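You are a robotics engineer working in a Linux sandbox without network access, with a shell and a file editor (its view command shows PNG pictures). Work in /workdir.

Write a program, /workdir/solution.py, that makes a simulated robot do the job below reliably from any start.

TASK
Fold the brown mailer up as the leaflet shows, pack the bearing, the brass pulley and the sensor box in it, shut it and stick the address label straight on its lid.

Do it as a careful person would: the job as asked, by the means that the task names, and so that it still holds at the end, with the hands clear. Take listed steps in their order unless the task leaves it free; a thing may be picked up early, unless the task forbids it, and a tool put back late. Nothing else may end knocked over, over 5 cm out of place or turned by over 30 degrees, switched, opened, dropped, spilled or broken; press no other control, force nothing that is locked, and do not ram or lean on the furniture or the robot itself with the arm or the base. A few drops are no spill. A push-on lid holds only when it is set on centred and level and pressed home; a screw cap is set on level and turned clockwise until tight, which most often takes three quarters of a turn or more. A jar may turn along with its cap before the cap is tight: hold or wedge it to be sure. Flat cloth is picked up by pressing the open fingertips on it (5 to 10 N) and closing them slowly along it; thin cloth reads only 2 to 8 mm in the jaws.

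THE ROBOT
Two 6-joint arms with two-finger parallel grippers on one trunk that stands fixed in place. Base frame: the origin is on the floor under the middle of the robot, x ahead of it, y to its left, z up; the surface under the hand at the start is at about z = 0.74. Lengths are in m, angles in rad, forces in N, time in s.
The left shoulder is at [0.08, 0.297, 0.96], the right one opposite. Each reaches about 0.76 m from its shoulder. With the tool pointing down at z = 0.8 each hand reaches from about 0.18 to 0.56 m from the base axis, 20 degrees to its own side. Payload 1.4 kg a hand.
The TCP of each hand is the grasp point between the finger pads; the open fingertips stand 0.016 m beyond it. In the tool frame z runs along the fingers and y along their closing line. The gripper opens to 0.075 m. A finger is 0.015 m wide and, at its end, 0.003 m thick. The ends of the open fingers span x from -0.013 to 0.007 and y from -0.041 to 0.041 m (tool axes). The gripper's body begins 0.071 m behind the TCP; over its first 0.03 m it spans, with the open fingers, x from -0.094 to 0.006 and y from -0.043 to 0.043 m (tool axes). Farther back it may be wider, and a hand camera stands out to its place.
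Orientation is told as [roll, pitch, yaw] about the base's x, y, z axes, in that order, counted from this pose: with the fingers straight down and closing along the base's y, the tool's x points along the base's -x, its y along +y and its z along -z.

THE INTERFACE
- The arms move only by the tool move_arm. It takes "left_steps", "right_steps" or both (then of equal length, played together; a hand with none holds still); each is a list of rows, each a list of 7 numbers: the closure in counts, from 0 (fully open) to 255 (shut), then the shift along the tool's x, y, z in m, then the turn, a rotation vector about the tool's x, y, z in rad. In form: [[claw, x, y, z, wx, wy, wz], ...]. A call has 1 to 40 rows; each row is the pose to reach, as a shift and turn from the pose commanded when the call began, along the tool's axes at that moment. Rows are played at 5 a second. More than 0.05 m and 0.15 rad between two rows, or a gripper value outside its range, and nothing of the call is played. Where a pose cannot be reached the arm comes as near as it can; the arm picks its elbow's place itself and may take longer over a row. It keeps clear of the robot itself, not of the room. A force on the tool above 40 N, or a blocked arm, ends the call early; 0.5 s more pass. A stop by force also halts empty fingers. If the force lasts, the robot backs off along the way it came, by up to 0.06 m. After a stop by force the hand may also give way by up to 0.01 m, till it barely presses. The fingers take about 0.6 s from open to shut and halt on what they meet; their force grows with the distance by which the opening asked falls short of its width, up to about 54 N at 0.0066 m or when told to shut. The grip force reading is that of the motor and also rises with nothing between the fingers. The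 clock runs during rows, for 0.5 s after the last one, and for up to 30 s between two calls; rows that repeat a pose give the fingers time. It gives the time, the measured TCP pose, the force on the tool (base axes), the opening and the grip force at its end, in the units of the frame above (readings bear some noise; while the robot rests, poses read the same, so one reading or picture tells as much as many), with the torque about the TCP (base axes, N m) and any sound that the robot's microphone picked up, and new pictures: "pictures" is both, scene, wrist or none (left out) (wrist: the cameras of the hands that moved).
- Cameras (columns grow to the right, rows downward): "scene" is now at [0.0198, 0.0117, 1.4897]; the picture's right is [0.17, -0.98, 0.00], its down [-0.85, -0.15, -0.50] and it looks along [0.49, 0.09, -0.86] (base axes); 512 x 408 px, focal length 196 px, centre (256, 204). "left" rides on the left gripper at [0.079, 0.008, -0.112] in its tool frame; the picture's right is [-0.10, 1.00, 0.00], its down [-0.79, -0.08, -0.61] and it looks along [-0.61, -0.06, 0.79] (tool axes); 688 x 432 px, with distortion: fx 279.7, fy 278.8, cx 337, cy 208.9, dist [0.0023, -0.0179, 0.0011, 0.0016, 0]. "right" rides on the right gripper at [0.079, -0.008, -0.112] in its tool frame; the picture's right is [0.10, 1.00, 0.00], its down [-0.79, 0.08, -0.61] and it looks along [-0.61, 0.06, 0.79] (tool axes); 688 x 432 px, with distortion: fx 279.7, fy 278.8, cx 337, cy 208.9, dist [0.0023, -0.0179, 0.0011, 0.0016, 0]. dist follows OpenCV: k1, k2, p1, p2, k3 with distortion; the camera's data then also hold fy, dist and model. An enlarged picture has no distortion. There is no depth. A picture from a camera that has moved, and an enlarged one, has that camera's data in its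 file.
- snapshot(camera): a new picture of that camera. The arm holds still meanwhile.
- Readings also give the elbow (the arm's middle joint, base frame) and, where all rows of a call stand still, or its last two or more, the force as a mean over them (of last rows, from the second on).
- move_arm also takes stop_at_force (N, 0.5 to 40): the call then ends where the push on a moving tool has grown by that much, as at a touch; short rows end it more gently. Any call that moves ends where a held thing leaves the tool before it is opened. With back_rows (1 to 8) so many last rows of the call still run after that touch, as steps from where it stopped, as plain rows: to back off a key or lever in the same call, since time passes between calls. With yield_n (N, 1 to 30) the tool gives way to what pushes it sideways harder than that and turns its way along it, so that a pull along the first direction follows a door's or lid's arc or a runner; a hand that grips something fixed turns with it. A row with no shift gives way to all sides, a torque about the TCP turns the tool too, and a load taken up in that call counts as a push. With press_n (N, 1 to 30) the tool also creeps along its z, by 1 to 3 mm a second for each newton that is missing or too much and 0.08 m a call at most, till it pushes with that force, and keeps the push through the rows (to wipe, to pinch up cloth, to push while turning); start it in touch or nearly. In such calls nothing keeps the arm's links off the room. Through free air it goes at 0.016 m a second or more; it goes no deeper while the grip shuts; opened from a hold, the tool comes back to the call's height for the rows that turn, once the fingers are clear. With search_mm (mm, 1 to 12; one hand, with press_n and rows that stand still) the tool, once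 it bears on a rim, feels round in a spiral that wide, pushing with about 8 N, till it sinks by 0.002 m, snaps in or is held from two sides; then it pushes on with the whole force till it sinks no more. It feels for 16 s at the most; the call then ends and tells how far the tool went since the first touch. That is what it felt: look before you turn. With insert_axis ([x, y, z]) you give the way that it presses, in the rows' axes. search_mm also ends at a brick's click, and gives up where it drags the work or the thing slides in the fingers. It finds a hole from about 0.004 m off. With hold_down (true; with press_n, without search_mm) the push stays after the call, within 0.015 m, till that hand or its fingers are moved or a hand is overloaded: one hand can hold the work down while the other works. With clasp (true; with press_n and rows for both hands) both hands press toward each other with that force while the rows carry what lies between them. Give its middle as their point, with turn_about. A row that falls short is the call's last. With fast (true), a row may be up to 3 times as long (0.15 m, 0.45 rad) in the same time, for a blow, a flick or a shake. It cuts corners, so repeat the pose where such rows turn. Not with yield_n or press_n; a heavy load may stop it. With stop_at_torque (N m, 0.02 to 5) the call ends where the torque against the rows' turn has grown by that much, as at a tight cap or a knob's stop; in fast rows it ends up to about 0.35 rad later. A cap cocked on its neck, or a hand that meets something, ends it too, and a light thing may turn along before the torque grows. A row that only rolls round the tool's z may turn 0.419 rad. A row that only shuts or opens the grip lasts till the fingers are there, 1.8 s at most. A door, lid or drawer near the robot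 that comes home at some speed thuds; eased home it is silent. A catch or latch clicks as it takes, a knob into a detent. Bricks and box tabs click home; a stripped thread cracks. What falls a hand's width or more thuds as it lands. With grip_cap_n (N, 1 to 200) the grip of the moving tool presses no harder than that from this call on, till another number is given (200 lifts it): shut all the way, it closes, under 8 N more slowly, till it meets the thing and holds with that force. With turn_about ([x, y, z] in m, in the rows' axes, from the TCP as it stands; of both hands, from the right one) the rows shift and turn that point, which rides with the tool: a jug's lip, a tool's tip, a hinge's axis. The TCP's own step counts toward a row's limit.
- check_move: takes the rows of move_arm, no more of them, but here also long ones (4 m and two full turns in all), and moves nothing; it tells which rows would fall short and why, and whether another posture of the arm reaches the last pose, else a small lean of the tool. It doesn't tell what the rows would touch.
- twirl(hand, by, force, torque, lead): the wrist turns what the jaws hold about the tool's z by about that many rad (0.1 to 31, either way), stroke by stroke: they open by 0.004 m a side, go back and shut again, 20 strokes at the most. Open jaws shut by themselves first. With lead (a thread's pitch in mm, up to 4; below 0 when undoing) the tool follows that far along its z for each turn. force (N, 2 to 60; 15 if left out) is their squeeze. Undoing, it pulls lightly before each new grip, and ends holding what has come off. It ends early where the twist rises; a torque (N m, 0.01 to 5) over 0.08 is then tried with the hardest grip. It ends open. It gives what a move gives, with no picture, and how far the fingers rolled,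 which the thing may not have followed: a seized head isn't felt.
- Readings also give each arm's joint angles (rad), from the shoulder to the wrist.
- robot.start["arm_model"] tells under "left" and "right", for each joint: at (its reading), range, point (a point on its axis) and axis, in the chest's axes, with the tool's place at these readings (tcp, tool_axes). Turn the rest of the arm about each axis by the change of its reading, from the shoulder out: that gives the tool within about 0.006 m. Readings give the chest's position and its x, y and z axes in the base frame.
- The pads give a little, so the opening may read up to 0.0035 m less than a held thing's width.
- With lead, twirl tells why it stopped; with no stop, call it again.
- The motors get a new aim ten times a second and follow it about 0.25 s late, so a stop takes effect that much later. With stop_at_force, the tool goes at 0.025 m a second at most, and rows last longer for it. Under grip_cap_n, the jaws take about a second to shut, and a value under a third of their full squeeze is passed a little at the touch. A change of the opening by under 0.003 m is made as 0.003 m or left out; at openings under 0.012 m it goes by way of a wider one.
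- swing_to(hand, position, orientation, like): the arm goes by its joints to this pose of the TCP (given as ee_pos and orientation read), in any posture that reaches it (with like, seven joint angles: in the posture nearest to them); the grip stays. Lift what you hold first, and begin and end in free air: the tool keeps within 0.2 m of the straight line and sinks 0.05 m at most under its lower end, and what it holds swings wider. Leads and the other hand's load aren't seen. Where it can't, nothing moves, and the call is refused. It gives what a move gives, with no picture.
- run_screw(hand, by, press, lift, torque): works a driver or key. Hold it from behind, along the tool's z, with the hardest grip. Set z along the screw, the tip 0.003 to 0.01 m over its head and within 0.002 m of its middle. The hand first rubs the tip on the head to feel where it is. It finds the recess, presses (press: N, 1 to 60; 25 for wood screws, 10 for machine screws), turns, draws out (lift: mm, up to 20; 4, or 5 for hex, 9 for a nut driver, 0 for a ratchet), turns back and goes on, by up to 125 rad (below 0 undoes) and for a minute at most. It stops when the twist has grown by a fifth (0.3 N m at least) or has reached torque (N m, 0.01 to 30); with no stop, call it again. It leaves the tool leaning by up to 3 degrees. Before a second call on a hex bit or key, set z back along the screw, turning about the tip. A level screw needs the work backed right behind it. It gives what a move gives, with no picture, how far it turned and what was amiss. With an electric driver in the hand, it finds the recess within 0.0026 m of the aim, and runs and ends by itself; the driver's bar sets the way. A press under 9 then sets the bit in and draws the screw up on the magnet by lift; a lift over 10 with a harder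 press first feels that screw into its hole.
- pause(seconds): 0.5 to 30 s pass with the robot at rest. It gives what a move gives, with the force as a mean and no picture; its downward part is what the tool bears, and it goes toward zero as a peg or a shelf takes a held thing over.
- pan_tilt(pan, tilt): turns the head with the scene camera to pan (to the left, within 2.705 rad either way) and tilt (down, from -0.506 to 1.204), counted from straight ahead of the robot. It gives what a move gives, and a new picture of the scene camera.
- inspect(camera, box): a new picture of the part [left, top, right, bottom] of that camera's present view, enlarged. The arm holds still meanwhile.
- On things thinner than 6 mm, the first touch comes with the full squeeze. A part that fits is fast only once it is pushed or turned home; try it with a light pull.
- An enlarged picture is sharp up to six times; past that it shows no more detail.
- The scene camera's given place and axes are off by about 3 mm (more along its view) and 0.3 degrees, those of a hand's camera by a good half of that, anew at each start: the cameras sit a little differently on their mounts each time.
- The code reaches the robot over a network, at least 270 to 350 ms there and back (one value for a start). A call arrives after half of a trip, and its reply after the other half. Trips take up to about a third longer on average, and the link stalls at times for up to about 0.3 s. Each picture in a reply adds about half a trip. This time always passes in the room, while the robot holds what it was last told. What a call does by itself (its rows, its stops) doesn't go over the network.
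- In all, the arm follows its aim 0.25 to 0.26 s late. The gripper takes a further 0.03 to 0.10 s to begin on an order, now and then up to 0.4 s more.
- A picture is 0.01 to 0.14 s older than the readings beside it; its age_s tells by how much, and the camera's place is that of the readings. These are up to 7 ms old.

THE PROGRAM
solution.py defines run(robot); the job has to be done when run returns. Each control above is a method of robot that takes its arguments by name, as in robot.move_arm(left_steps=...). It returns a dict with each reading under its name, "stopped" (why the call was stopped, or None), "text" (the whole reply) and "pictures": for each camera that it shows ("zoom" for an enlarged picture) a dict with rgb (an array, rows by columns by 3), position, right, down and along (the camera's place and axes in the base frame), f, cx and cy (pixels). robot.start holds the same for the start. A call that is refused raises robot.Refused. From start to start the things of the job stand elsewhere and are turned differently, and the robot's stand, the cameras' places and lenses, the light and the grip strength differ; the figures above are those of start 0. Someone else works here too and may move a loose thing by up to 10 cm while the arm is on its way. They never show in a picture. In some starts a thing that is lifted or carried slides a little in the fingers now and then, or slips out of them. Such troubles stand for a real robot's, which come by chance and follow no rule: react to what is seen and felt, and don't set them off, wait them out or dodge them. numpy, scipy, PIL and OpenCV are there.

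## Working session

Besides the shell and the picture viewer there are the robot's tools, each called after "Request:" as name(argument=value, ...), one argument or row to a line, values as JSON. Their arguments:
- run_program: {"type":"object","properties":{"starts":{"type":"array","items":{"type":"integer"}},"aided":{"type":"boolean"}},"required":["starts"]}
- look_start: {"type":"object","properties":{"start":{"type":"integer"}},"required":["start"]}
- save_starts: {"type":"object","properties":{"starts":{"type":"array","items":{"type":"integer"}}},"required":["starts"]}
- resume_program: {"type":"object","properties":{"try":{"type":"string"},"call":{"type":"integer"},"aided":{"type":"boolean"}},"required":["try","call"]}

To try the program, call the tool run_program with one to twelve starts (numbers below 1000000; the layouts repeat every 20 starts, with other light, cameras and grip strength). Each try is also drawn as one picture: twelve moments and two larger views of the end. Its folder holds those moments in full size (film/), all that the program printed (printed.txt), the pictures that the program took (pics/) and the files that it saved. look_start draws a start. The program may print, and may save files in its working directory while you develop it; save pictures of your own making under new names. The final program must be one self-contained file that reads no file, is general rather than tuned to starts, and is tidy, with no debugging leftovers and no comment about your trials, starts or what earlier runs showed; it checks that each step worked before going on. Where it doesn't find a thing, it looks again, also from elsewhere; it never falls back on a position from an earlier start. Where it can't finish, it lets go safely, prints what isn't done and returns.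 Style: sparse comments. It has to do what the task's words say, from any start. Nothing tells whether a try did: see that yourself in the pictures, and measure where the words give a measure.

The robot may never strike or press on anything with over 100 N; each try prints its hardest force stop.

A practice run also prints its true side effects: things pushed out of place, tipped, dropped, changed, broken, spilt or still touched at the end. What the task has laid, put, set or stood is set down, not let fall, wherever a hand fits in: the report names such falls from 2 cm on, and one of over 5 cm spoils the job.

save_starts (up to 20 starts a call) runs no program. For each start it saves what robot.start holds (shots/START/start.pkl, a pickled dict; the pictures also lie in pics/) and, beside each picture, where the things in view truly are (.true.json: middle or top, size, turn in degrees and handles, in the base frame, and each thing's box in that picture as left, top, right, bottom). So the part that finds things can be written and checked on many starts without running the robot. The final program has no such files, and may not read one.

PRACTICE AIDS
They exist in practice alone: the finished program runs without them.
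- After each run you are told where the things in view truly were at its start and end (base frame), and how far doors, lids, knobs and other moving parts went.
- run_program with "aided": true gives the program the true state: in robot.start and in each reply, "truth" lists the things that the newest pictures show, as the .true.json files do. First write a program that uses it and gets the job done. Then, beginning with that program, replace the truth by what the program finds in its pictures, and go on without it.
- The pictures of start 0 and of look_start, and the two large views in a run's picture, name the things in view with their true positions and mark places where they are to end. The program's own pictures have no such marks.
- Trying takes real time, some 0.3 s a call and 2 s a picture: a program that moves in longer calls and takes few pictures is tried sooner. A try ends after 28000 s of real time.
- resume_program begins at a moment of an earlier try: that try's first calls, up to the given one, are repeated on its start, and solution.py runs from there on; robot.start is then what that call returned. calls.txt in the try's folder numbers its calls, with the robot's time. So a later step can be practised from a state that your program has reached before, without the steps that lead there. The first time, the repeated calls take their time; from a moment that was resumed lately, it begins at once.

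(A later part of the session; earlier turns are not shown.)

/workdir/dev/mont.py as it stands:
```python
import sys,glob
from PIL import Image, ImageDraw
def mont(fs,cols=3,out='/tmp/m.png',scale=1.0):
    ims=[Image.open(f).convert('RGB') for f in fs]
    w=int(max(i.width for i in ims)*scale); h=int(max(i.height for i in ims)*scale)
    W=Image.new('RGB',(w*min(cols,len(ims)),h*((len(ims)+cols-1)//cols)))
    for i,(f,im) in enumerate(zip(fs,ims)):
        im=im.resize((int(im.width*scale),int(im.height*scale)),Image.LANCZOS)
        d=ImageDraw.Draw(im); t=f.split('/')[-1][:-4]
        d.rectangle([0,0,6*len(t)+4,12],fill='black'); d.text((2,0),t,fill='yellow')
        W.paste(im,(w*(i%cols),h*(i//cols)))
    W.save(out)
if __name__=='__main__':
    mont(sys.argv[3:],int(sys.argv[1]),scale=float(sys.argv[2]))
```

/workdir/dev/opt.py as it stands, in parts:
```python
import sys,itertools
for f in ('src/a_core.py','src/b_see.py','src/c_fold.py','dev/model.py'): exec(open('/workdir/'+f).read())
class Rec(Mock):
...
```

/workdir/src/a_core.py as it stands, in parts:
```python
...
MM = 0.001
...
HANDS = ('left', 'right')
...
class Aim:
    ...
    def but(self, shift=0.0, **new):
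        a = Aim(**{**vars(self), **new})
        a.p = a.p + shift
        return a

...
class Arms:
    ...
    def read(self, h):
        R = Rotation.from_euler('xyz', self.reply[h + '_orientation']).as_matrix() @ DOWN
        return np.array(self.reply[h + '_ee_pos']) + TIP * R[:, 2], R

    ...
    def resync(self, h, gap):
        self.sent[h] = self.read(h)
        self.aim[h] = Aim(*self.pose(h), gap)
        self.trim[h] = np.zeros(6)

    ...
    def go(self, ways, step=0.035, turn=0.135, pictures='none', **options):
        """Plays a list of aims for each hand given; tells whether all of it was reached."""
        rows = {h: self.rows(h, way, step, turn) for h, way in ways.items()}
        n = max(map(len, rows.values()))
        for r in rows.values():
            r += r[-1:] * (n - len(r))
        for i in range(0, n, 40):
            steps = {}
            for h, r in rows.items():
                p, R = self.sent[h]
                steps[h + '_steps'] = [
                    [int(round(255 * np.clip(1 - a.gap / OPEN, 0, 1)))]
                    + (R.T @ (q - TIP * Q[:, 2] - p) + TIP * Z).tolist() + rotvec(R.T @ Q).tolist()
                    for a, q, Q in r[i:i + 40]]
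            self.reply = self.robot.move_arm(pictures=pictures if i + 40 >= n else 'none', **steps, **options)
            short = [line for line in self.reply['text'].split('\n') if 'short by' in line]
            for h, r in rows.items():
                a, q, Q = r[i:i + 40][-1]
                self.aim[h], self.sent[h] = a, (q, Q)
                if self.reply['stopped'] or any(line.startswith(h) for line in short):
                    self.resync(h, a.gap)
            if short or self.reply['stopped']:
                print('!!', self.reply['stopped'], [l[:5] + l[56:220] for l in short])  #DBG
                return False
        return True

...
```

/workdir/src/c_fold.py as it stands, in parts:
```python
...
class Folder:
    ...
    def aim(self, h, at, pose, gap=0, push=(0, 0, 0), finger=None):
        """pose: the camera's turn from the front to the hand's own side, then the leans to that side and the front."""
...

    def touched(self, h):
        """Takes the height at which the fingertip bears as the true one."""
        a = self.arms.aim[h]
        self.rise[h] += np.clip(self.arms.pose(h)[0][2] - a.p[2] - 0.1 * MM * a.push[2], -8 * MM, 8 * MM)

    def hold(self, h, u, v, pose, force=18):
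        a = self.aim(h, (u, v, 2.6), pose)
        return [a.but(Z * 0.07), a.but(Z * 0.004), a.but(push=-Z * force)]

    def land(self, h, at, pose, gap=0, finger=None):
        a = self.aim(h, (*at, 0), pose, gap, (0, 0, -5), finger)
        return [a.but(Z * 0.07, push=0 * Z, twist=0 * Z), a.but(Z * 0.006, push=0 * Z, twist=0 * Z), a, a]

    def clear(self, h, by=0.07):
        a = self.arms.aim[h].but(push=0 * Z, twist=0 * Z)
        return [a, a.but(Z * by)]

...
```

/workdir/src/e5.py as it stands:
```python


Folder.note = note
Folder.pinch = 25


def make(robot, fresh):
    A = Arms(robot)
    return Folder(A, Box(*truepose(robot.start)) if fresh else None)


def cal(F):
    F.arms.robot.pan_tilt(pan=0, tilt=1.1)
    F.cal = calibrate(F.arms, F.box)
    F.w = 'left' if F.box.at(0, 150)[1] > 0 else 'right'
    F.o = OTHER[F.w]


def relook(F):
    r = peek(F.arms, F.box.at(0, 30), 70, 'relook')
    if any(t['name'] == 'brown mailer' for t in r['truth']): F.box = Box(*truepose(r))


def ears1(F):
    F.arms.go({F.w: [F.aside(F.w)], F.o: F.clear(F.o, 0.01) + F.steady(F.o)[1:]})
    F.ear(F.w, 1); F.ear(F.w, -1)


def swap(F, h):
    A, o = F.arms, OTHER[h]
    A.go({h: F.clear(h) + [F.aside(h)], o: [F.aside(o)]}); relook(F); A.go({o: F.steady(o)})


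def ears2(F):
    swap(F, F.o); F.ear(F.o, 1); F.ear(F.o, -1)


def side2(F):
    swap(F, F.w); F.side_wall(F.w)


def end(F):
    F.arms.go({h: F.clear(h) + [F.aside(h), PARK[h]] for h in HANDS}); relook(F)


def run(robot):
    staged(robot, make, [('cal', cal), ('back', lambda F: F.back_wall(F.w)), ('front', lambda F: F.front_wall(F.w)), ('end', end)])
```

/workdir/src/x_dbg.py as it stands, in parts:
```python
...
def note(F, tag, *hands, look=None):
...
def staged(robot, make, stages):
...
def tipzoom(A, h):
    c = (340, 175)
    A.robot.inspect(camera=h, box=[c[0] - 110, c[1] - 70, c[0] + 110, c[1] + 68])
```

View /tmp/m.png

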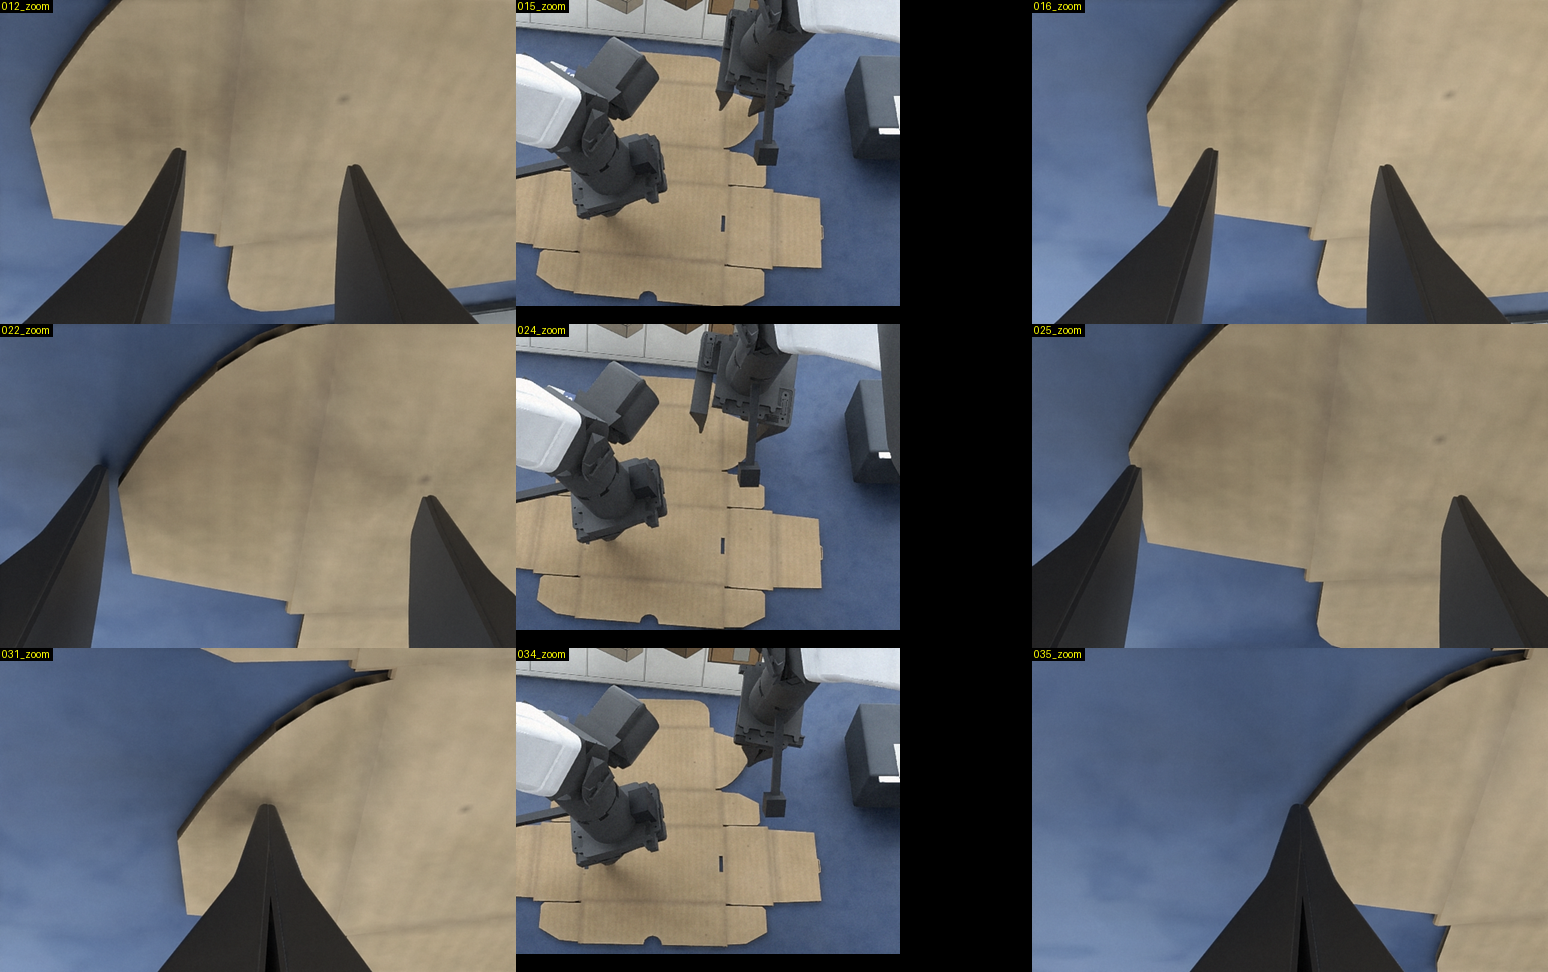

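```bash
cd /workdir; python3 - <<'E'
s=open('src/a_core.py').read()
s=s.replace("""                self.aim[h], self.sent[h] = a, (q, Q)
                if self.reply['stopped'] or any(line.startswith(h) for line in short):
                    self.resync(h, a.gap)
""","""                self.aim[h], self.sent[h] = a, (q, Q)
            for h in HANDS:
                if self.reply['stopped'] or any(line.startswith(h) for line in short):
                    self.resync(h, self.aim[h].gap)
""")
open('src/a_core.py','w').write(s)
s=open('src/c_fold.py').read()
a=s.index("    def hold("); b=s.index("    def clear(")
s=s[:a]+'''    def hold(self, h, u, v, pose, force=18):
        a = self.aim(h, (u, v, 2.6), pose)
        return [a.but(Z * z * MM) for z in (70, 16, 7, 0)] + [a.but(push=-Z * f) for f in (2, force)]

    def land(self, h, at, pose, gap=0, finger=None):
        a = self.aim(h, (*at, 0), pose, gap, finger=finger)
        return ([a.but(Z * z * MM) for z in (70, 16, 7, 0)]
                + [self.aim(h, (*at, -3), pose, gap, (0, 0, -f), finger) for f in (1, 3, 4)])

'''+s[b:]
s=s.replace("""        self.rise[h] += np.clip(self.arms.pose(h)[0][2] - a.p[2] - 0.1 * MM * a.push[2], -8 * MM, 8 * MM)""",
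"""        self.rise[h] += np.clip(self.arms.pose(h)[0][2] - a.p[2] - sunk * MM - 0.1 * MM * a.push[2], -8 * MM, 8 * MM)""").replace("def touched(self, h):","def touched(self, h, sunk=3):")
open('src/c_fold.py','w').write(s)
E
cat > src/e6.py <<'E'
exec(open('/workdir/src/e5.py').read())


def test(F):
    A, h, o = F.arms, F.w, F.o
    A.go({o: F.hold(o, 60, -5, (75, 35, 12))}); F.note('hold', o)
    for k, (out, gap, down) in enumerate(((10, 36, 5), (0, 0, 5), (4, 70, 5))):
        pose = (0, out, 32)
        fin = X if gap else None
        A.go({h: F.land(h, (132, 173), pose, gap, fin)}); F.touched(h); F.note('landed', h)
        e = 122 + (0 if gap else 2.5)
        A.go({h: [F.aim(h, (u, 173, 0), pose, gap, (-f, 0, -down), fin) for u, f in ((132, 1), (132, 2), (130, 3), (126, 3.5), (e, 3.5), (e, 4.5), (e, 5.5))]}); F.note('push', h)
        tipzoom(A, h)
        A.go({h: [F.aim(h, (e, 173, 0), pose, gap, (-4.5, 0, -d), fin) for d in (3.5, 2, 1)]}); F.note('light', h)
        A.go({h: [F.aim(h, (e, 173, z), pose, gap, (-4, 0, 0), fin) for z in (0, 2, 5, 8)]}); F.note('up', h, look=(77, 160))
        tipzoom(A, h)
        A.go({h: [F.aim(h, (e, 173, 0), pose, gap, (-2, 0, -1), fin), F.aim(h, (e + 10, 173, 5), pose, gap, finger=fin), F.aim(h, (e + 10, 173, 30), pose, gap, finger=fin)]})


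def run(robot):
    staged(robot, make, [('cal', cal), ('test', test)])
E
./mk e6
```

```text
smoke ok: == after test call 30 real 4
```

Request:
resume_program(
  try="022_start1",
  call=4,
  aided=true,
)

```text
start 1: the program ran to its end; ended at 62 s after 28 calls; force stops 0; side effects: none; picture: runs/026_start1/film.png
truly, at the start (base frame, m): brown mailer middle [0.371, -0.027, 0.741], turned -99.0 degrees; bearing middle [0.399, 0.262, 0.749], turned -117.0 degrees; brown mailer inside top [0.375, -0.028, 0.743], turned -99.0 degrees; brass pulley middle [0.486, 0.278, 0.753], turned -111.0 degrees; sensor box middle [0.547, 0.114, 0.753], turned 149.0 degrees; address label middle [0.46, -0.329, 0.815], turned -91.0 degrees; brown mailer right front ear middle [0.278, -0.121, 0.741], turned to -0.0 degrees (shut 90.0, open 0.0); brown mailer right outer wall middle [0.353, -0.141, 0.741], turned to -0.0 degrees (shut 90.0, open 0.0); brown mailer right wall top middle [0.348, -0.17, 0.741], turned to -0.0 degrees (shut 90.0, open 0.0); brown mailer front wall middle [0.294, -0.015, 0.741], turned to 0.0 degrees (shut 90.0, open 0.0); brown mailer right inner wall middle [0.343, -0.199, 0.741], turned to -0.0 degrees (shut 90.0, open 0.0); brown mailer right back ear middle [0.43, -0.145, 0.741], turned to 0.0 degrees (shut 90.0, open 0.0); brown mailer left front ear middle [0.313, 0.091, 0.741], turned to -0.0 degrees (shut 90.0, open 0.0); brown mailer back wall middle [0.448, -0.04, 0.741], turned to -0.0 degrees (shut 90.0, open 0.0); brown mailer left inner wall middle [0.399, 0.144, 0.741], turned to -0.0 degrees (shut 90.0, open 0.0); brown mailer left wall top middle [0.394, 0.116, 0.741], turned to -0.0 degrees (shut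 90.0, open 0.0)
truly, at the end (base frame, m): brown mailer middle [0.376, -0.026, 0.742], turned -96.0 degrees; brown mailer inside top [0.38, -0.026, 0.743], turned -96.0 degrees; brass pulley middle [0.486, 0.278, 0.753], turned -111.0 degrees; sensor box middle [0.547, 0.115, 0.753], turned 150.0 degrees; address label middle [0.46, -0.329, 0.815], turned -91.0 degrees; label feeder middle [0.504, -0.33, 0.777], turned -91.0 degrees; brown mailer right inner wall middle [0.358, -0.199, 0.742], turned to -0.0 degrees (shut 90.0, open 0.0)
truly, parts that move: brown mailer right front ear turns from 90 (shut) to 0 (open) degrees: -0 at the start, -0 to -0 on the way, -0 at the end; brown mailer right outer wall turns from 90 (shut) to 0 (open) degrees: -0 at the start, -0 to -0 on the way, -0 at the end; brown mailer right wall top turns from 90 (shut) to 0 (open) degrees: -0 at the start, -0 to -0 on the way, -0 at the end; brown mailer front wall turns from 90 (shut) to 0 (open) degrees: 0 at the start, 0 to 0.1 on the way, 0.1 at the end; brown mailer right inner wall turns from 90 (shut) to 0 (open) degrees: -0 at the start, -0 to -0 on the way, -0 at the end; brown mailer right back ear turns from 90 (shut) to 0 (open) degrees: 0 at the start, 0 to 0.1 on the way, 0.1 at the end; brown mailer left front ear turns from 90 (shut) to 0 (open) degrees: -0 at the start, -0 to -0 on the way, 0 at the end; brown mailer back wall turns from 90 (shut) to 0 (open) degrees: -0 at the start, -0 to 0.6 on the way, 0.3 at the end
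```

```bash
cd /workdir; ./lg 026; cat > wz <<'E'
#!/usr/bin/env python3
import sys,glob,os
from PIL import Image
kind=sys.argv[2]
fs=[f for f in sorted(glob.glob('/workdir/runs/%s*/pics/*zoom.png'%sys.argv[1])) if kind=='a' or (Image.open(f).width>600)==(kind=='w')]
if len(sys.argv)>5: fs=eval('fs[%s]'%sys.argv[5])
os.system('python3 /workdir/dev/mont.py %s %s %s'%(sys.argv[3],sys.argv[4],' '.join(fs)))
E
chmod +x wz; ./wz 026 w 4 0.5
```

```text
## /workdir/runs/026_start1/log.txt
resumed cal mismatch 0.0004 10.5 10.5
 5 [15] hold: l [64 -9 3] err [ 4 -4 -1] gap 0
 6 [19] landed: r [114 170 -1] err [ 0 -3 -2] gap 36 rise -4.2
 7 [21] push: r [ 99 173 0] err [-5 0 1] gap 36
 9 [24] light: r [ 97 176 2] err [-7 3 2] gap 36
 10 [25] up: r [ 97 177 4] err [-7 4 -3] gap 36
 rlw=2 | [0.374, -0.026, 0.741] yaw -97.0 tilt 0
 15 [31] landed: r [129 172 -3] err [-3 -1 2] gap 0 rise -4.4
 16 [34] push: r [114 173 -3] err [-10 0 0] gap 0
 18 [36] light: r [115 173 -1] err [-10 0 1] gap 0
 19 [38] up: r [115 174 1] err [-10 1 -4] gap 0
 rlw=2 | [0.375, -0.026, 0.741] yaw -96.0 tilt 0
 23 [43] landed: r [ 98 173 -1] err [1 0 3] gap 70 rise -4.0
 24 [46] push: r [ 81 170 -1] err [-6 -3 0] gap 71
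 26 [48] light: r [ 76 171 1] err [-11 -2 2] gap 71
 27 [49] up: r [ 76 171 4] err [-11 -1 -3] gap 71
 rlw=3 | [0.376, -0.026, 0.741] yaw -96.0 tilt 0
== after test call 30 real 135
```

View /tmp/m.png

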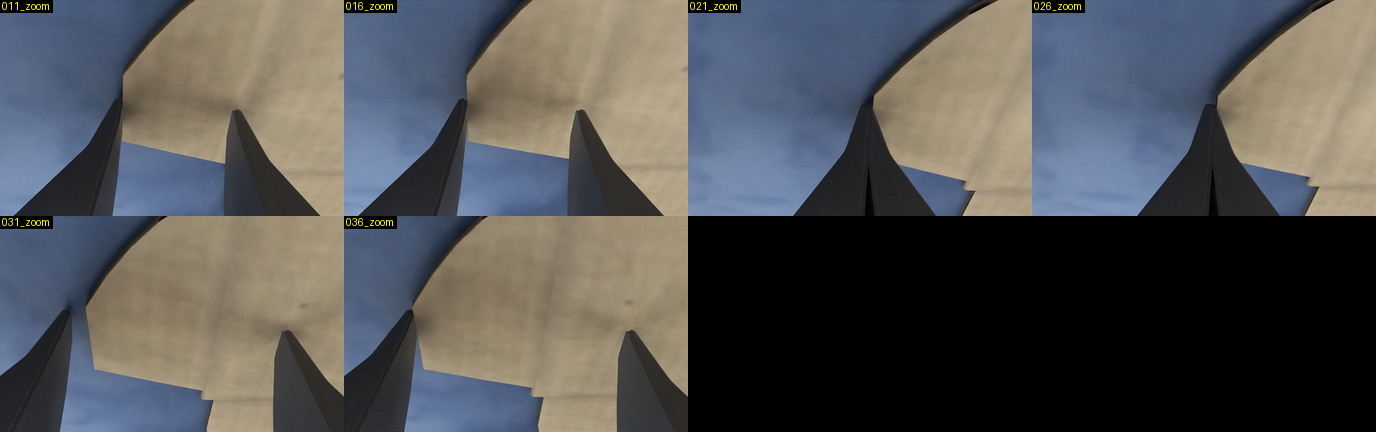

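```bash
cd /workdir; ls; ls src dev; cat mk; cat src/a_core.py
```

```text
__pycache__
dev
lg
mk
pics
runs
shots
solution.py
src
start0
wz
dev:
an1.py
an2.py
base.py
cal.pkl
chk1.py
chk2.py
fake.py
lay.py
model.py
mont.py
mot.py
opt.py
tools.py
vis0.py

src:
a_core.py
b_see.py
c_fold.py
e1.py
e2.py
e3.py
e4.py
e5.py
e6.py
x_dbg.py
#!/bin/bash
cd /workdir; cat src/a_core.py src/b_see.py src/c_fold.py src/x_dbg.py src/$1.py > solution.py; python3 -m py_compile solution.py
python3 dev/fake.py
import cv2
import numpy as np
from scipy.optimize import least_squares
from scipy.spatial.transform import Rotation

X, Y, Z = np.eye(3)
MM = 0.001
DEG = np.pi / 180
TABLE = 0.74
HANDS = ('left', 'right')
SIDE = {'left': 1, 'right': -1}
OTHER = {'left': 'right', 'right': 'left'}


class Failed(Exception):
    pass


# ---------------------------------------------------------------- geometry

DOWN = np.diag([-1.0, 1.0, -1.0])


def rot(v):
    return Rotation.from_rotvec(v).as_matrix()


def rotvec(R):
    return Rotation.from_matrix(R).as_rotvec()


def unit(v):
    return np.asarray(v, float) / np.linalg.norm(v)


def wrap(a, period=2 * np.pi):
    return (a + period / 2) % period - period / 2


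def heading(a):
    return np.array([np.cos(a), np.sin(a), 0.0])


def tool(yaw=0.0, lean=None, by=0.0):
    """Fingers down and turned by yaw, then the hand's body leant toward `lean`."""
    R = rot(Z * yaw) @ DOWN
    return R if lean is None else rot(np.cross(Z, unit(lean)) * by) @ R


# ---------------------------------------------------------------- arm model

TIP = 0.016
OPEN = 0.075
WRIST = np.array([-0.044, 0.0, -0.1663 - TIP])
UPPER, FORE, CRANK, HAND = 0.264, 0.2522, 0.2402, 0.074
LIMITS = np.array([[-2.58, 3.02], [-1.536, 2.059], [0.035, 3.054],
                   [-1.536, 1.536], [-1.536, 1.536], [-2.059, 2.059]])
STIFFNESS = np.array([70.0, 75.0, 65.0, 10.0, 10.0, 10.0])


def shoulder(h):
    return np.array([0.06, 0.3 * SIDE[h], 0.96])


def forward(h, q):
    """Fingertip place, tool axes, and each joint's point and axis."""
    f = heading(-SIDE[h] * q[0])
    n = np.array([-f[1], f[0], 0.0])

    def link(a):
        return np.sin(a) * f + np.cos(a) * Z

    pitch = q[1] + q[2] + q[3]
    s = shoulder(h) + 0.02 * f
    e = s + UPPER * link(q[1])
    w = e + FORE * link(q[1] + q[2] - CRANK)
    p = w + HAND * link(pitch)
    z = np.cos(q[4]) * link(pitch) + np.sin(q[4]) * n
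    a = link(pitch - np.pi / 2)
    x = -np.cos(q[5]) * a - np.sin(q[5]) * np.cross(z, a)
    R = np.column_stack([x, np.cross(z, x), z])
    return p - R @ WRIST, R, np.array([shoulder(h), s, e, w, p, p]), np.array([-SIDE[h] * Z, n, n, n, a, z])


def inverse(h, p, R):
    """Joint angles and their least margin to a limit (negative: out of reach)."""
    w = p + R @ WRIST - shoulder(h)
    az = np.arctan2(w[1], w[0])
    f = heading(az)
    z = R[:, 2]
    pitch = np.arctan2(z @ f, z[2]) % (2 * np.pi)
    e = np.sin(pitch) * Z - np.cos(pitch) * f
    a = w @ f - 0.02 - HAND * np.sin(pitch), w[2] - HAND * np.cos(pitch)
    d = np.hypot(*a)
    bend = np.arccos(np.clip((d * d - UPPER ** 2 - FORE ** 2) / (2 * UPPER * FORE), -1, 1))
    lift = np.arctan2(*a) - np.arctan2(FORE * np.sin(bend), UPPER + FORE * np.cos(bend))
    q = np.array([-SIDE[h] * az, lift, bend + CRANK, pitch - lift - bend - CRANK,
                  np.arcsin(np.clip(z[1] * f[0] - z[0] * f[1], -1, 1)),
                  np.arctan2(R[:, 1] @ e, -R[:, 0] @ e)])
    return q, min((q - LIMITS[:, 0]).min(), (LIMITS[:, 1] - q).min(), 8 * (UPPER + FORE - d))


class Aim:
    """Where the point between the fingertips is to be, with the opening and the push to exert."""

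    def __init__(self, p, R, gap, push=(0, 0, 0), twist=(0, 0, 0)):
        self.p, self.R, self.gap = np.array(p, float), R, gap
        self.push, self.twist = np.array(push, float), np.array(twist, float)

    def but(self, shift=0.0, **new):
        a = Aim(**{**vars(self), **new})
        a.p = a.p + shift
        return a

    def toward(self, b, t):
        def mix(u, v):
            return u + (v - u) * t
        return Aim(mix(self.p, b.p), self.R @ rot(rotvec(self.R.T @ b.R) * t), mix(self.gap, b.gap),
                   mix(self.push, b.push), mix(self.twist, b.twist))


class Arms:
    """Moves the soft arms in true coordinates, allowing for joint errors and joint springs."""

    def __init__(self, robot):
        self.robot = robot
        self.reply = robot.start
        self.offset = {h: np.zeros(6) for h in HANDS}
        self.trim = {h: np.zeros(6) for h in HANDS}
        self.sent, self.aim = {}, {}
        for h in HANDS:
            self.resync(h, self.gap(h))

    def read(self, h):
        R = Rotation.from_euler('xyz', self.reply[h + '_orientation']).as_matrix() @ DOWN
        return np.array(self.reply[h + '_ee_pos']) + TIP * R[:, 2], R

    def joints(self, h):
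        return inverse(h, *self.read(h))[0]

    def pose(self, h):
        return forward(h, self.joints(h) + self.offset[h])[:2]

    def gap(self, h):
        return self.reply[h + '_finger_gap']

    def force(self, h):
        return np.array(self.reply[h + '_ft_force'])

    def resync(self, h, gap):
        self.sent[h] = self.read(h)
        self.aim[h] = Aim(*self.pose(h), gap)
        self.trim[h] = np.zeros(6)

    def command(self, h, a):
        q = inverse(h, a.p, a.R)[0]
        _, _, points, axes = forward(h, q)
        load = np.cross(axes, a.p - points) @ a.push + axes @ a.twist
        q = q - self.offset[h] + self.trim[h] + load / STIFFNESS
        p, R = forward(h, np.clip(q, LIMITS[:, 0] + 0.01, LIMITS[:, 1] - 0.01))[:2]
        return p, R

    def swing(self, h, a):
        self.trim[h] = np.zeros(6)
        p, R = self.command(h, a)
        self.reply = self.robot.swing_to(hand=h, position=(p - TIP * R[:, 2]).tolist(),
                                         orientation=Rotation.from_matrix(R @ DOWN).as_euler('xyz').tolist())
        self.sent[h], self.aim[h] = (p, R), a.but(gap=self.aim[h].gap)

    def rows(self, h, way, step, turn):
        out, a, was = [], self.aim[h], self.sent[h]
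        for b in way:
            now = self.command(h, b)
            n = max(np.linalg.norm(b.p - a.p) / step, np.linalg.norm(now[0] - was[0]) / 0.04,
                    np.linalg.norm(rotvec(was[1].T @ now[1])) / turn, np.linalg.norm(b.push - a.push) / 5)
            n = max(1, int(np.ceil(n - 1e-6)))
            for k in range(1, n + 1):
                c = a.toward(b, k / n)
                now = self.command(h, c)
                spin = rotvec(was[1].T @ now[1])
                far = np.linalg.norm(now[0] - was[0]) + TIP * np.linalg.norm(spin)
                m = int(max(far / 0.048, np.linalg.norm(spin) / 0.145)) + 1
                out += [(c, was[0] + (now[0] - was[0]) * j / m, was[1] @ rot(spin * j / m)) for j in range(1, m + 1)]
                was = now
            a = b
        return out

    def go(self, ways, step=0.035, turn=0.135, pictures='none', **options):
        """Plays a list of aims for each hand given; tells whether all of it was reached."""
        rows = {h: self.rows(h, way, step, turn) for h, way in ways.items()}
        n = max(map(len, rows.values()))
        for r in rows.values():
            r += r[-1:] * (n - len(r))
        for i in range(0, n, 40):
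            steps = {}
            for h, r in rows.items():
                p, R = self.sent[h]
                steps[h + '_steps'] = [
                    [int(round(255 * np.clip(1 - a.gap / OPEN, 0, 1)))]
                    + (R.T @ (q - TIP * Q[:, 2] - p) + TIP * Z).tolist() + rotvec(R.T @ Q).tolist()
                    for a, q, Q in r[i:i + 40]]
            self.reply = self.robot.move_arm(pictures=pictures if i + 40 >= n else 'none', **steps, **options)
            short = [line for line in self.reply['text'].split('\n') if 'short by' in line]
            for h, r in rows.items():
                a, q, Q = r[i:i + 40][-1]
                self.aim[h], self.sent[h] = a, (q, Q)
            for h in HANDS:
                if self.reply['stopped'] or any(line.startswith(h) for line in short):
                    self.resync(h, self.aim[h].gap)
            if short or self.reply['stopped']:
                print('!!', self.reply['stopped'], [l[:5] + l[56:220] for l in short])  #DBG
                return False
        return True

    def settle(self, *hands, within=1.2 * MM, tries=2, **options):
        """Trims away the lag that friction leaves in free air."""
        for _ in range(tries):
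            off = [h for h in hands if np.linalg.norm(self.pose(h)[0] - self.aim[h].p) > within]
            if not off:
                return
            for h in off:
                a = self.aim[h]
                lag = inverse(h, a.p, a.R)[0] - self.offset[h] - self.joints(h)
                self.trim[h] = np.clip(self.trim[h] + lag, -0.025, 0.025)
            self.go({h: [self.aim[h]] for h in off}, **options)
```

```bash
cd /workdir; cat src/b_see.py
```

```text
# ---------------------------------------------------------------- cameras

class View:
    """A picture and the camera that took it."""

    def __init__(self, picture):
        self.rgb = np.asarray(picture['rgb'])
        self.at = np.array(picture['position'], float)
        self.R = Rotation.from_matrix(np.column_stack([picture[k] for k in ('right', 'down', 'along')])).as_matrix()
        self.f = np.array([picture['f'], picture.get('fy') or picture['f']])
        self.c = np.array([picture['cx'], picture['cy']]) - 0.5
        self.dist = picture.get('dist')
        self.size = np.array(self.rgb.shape[1::-1])
        im = cv2.GaussianBlur(self.rgb.astype(np.float32), (0, 0), 0.7)
        self.brown = np.clip(8 * (im[..., 0] - im[..., 2]) / (im[..., 0] + im[..., 2] + 40), -1, 1)

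    def pixel(self, P, at=None, R=None):
        v = (P - (self.at if at is None else at)) @ (self.R if R is None else R)
        z = np.maximum(v[..., 2], 1e-3)
        x, y = v[..., 0] / z, v[..., 1] / z
        if self.dist is not None:
            k1, k2, p1, p2, k3 = self.dist
            r = np.minimum(x * x + y * y, 2.6)
            g = 1 + r * (k1 + r * (k2 + r * k3))
            x, y = x * g + 2 * p1 * x * y + p2 * (r + 2 * x * x), y * g + p1 * (r + 2 * y * y) + 2 * p2 * x * y
        return np.stack([x, y], -1) * self.f + self.c

    def inside(self, q, margin=0):
        return ((q > margin) & (q < self.size - 1 - margin)).all(-1)


def sample(image, q):
    m = np.clip(q, -1e4, 1e4).astype(np.float32).reshape(len(q), -1, 2)
    return cv2.remap(image, m, None, cv2.INTER_LINEAR).reshape(q.shape[:-1] + image.shape[2:])


def edge_pixels(view, P, T, N, at=None, R=None):
    """Edge points in the picture, with the picture's outward normal at each."""
    q = view.pixel(P, at, R)
    t = view.pixel(P + T * MM, at, R) - q
    n = np.stack([t[:, 1], -t[:, 0]], 1) / (np.linalg.norm(t, axis=1)[:, None] + 1e-9)
    return q, n * np.sign((n * (view.pixel(P + N * MM, at, R) - q)).sum(1))[:, None]


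def seek_edges(view, q, n, reach):
    """Where card gives way to background along each normal."""
    d = np.arange(-reach - 2, reach + 2.01, 0.5)
    s = sample(view.brown, q[:, None] + n[:, None] * d[None, :, None])
    sharp = np.maximum(s[:, 2:-6] - s[:, 6:-2], 0)
    k = (s[:, :-8] - s[:, 8:] + sharp).argmax(1)
    i, d = np.arange(len(k)), d[4:-4]
    found = (s[i, k] > 0.15) & (s[i, k + 8] < -0.15) & view.inside(q, reach + 3)
    w = sharp ** 2 * (abs(d[None] - d[k][:, None]) <= 2)
    return q + n * ((w * d).sum(1) / (w.sum(1) + 1e-9))[:, None], found


def robust_step(f, x, prior, scale):
    r = f(x)
    J = np.stack([(f(x + e * 1e-5) - r) / 1e-5 for e in np.eye(len(x))], 1)
    w = 1 / (1 + (r / scale) ** 2)
    H = J.T @ (J * w[:, None]) + np.diag(prior)
    return x - np.linalg.solve(H, J.T @ (w * r)), r, H


# ---------------------------------------------------------------- the blank

CARD = 2.6 * MM
HALF_OUTLINE = [(0, -95), (7.5, -98.5), (11.5, -105.7), (86, -105.7), (86, -103.6), (107.5, -102.3), (133.3, -87.5),
                (133.3, -59.5), (129.5, -55.2), (130, -53.7), (143, -53.7), (143, -49.5), (200.5, -46.2),
                (200.5, -11), (200.5, 11), (200.5, 46.2), (143, 49.3), (143, 53.5), (130, 53.5), (129.5, 55.2),
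                (133.3, 59.5), (133.3, 87.5), (107.5, 102), (86, 103.3), (80.5, 107.5), (92.8, 112.9),
                (100.8, 119.5), (110.5, 131.5), (122, 150.9), (122, 183), (79, 199), (78.3, 205.3), (73, 206.5),
                (73, 231), (71.2, 239.5), (65.7, 247.4), (58, 251.7), (50, 253.2), (0, 253.2)]
OUTLINE = np.array(HALF_OUTLINE + [(-u, v) for u, v in HALF_OUTLINE[-2:0:-1]]) * MM


class Box:
    """The mailer's place: u runs to its right, v toward its lid, from the middle of its base."""

    def __init__(self, centre, yaw):
        self.centre, self.yaw = np.array([centre[0], centre[1], TABLE]), yaw
        self.R = rot(Z * yaw)
        self.u, self.v = self.R[:, 0], self.R[:, 1]

    def at(self, u, v, z=0.0):
        return self.centre + self.R @ np.array([u, v, z]) * MM


def flat_edges(box, step=0.006):
    P, T = [], []
    for a, b in zip(OUTLINE, np.roll(OUTLINE, -1, 0)):
        length = np.linalg.norm(b - a)
        if length > 0.009 and not (abs(a[0]) > 0.2 and max(abs(a[1]), abs(b[1])) < 0.012):
            n = max(1, int(length / step))
            t = (b - a) / length
            P += [[*(a + t * (0.003 + (length - 0.006) * (k + 0.5) / n)), 0.0024] for k in range(n)]
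            T += [[*t, 0]] * n
    T = np.array(T) @ box.R.T
    return box.centre + np.array(P) @ box.R.T, T, np.cross(T, Z)


def place_camera(view, box, span=7):
    """The camera's true place, from the outline of the flat blank."""
    P, T, N = flat_edges(box)

    def match(R):
        q, n = edge_pixels(view, P, T, N, R=R)
        return (sample(view.brown, q - 5 * n) - sample(view.brown, q + 5 * n)).sum()

    turns = np.arange(-span, span + 0.1)
    R = max((view.R @ rot(np.array([a, b, c]) * DEG) for a in turns for b in turns for c in (-3, 0, 3)), key=match)
    x = np.zeros(6)
    for reach in (12, 10, 8, 6, 4, 3, 3):
        q, n = edge_pixels(view, P, T, N, view.at + x[:3], rot(x[3:]) @ R)
        seen, ok = seek_edges(view, q, n, reach)
        if ok.sum() < 25:
            return None

        def miss(x):
            return ((view.pixel(P[ok], view.at + x[:3], rot(x[3:]) @ R) - seen[ok]) * n[ok]).sum(1)

        for _ in range(3):
            x, r, H = robust_step(miss, x, [1e3] * 3 + [10] * 3, reach / 5)
    if np.median(abs(r)) > 0.45:
        return None
    return view.at + x[:3], rot(x[3:]) @ R, np.linalg.inv(H)


class Calibration:
    """Fits one arm's joint errors and its camera's seat to the places found for that camera."""

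    def __init__(self, h):
        self.h, self.shots, self.x = h, [], np.zeros(12)

    def camera(self, q, place, axes, x):
        p, R = forward(self.h, q + x[:6])[:2]
        return p + R @ (place + x[6:9]), R @ rot(x[9:]) @ axes

    def mount(self, arms, view):
        p, R = arms.read(self.h)
        return arms.joints(self.h), R.T @ (view.at - p), R.T @ view.R

    def correct(self, arms, view):
        view.at, view.R = self.camera(*self.mount(arms, view), self.x)
        return view

    def add(self, arms, view, box):
        mount = self.mount(arms, view)
        fit = place_camera(self.correct(arms, view), box, 3 if self.shots else 7)
        if fit is None:
            return False
        spread = fit[2] * 0.1 + np.diag([0.001 ** 2] * 3 + [0.0035 ** 2] * 3)
        self.shots.append((mount, fit[0], fit[1], np.linalg.cholesky(np.linalg.inv(spread)).T))

        def miss(x):
            out = [x / ([0.05] * 6 + [0.0015] * 3 + [0.003] * 3)]
            for m, at, R, weight in self.shots:
                p, Q = self.camera(*m, x)
                out.append(weight @ np.r_[p - at, rotvec(Q @ R.T)])
            return np.concatenate(out)

        self.x = least_squares(miss, self.x, loss='soft_l1', f_scale=2.0).x
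        arms.offset[self.h] = self.x[:6].copy()
        return True
```

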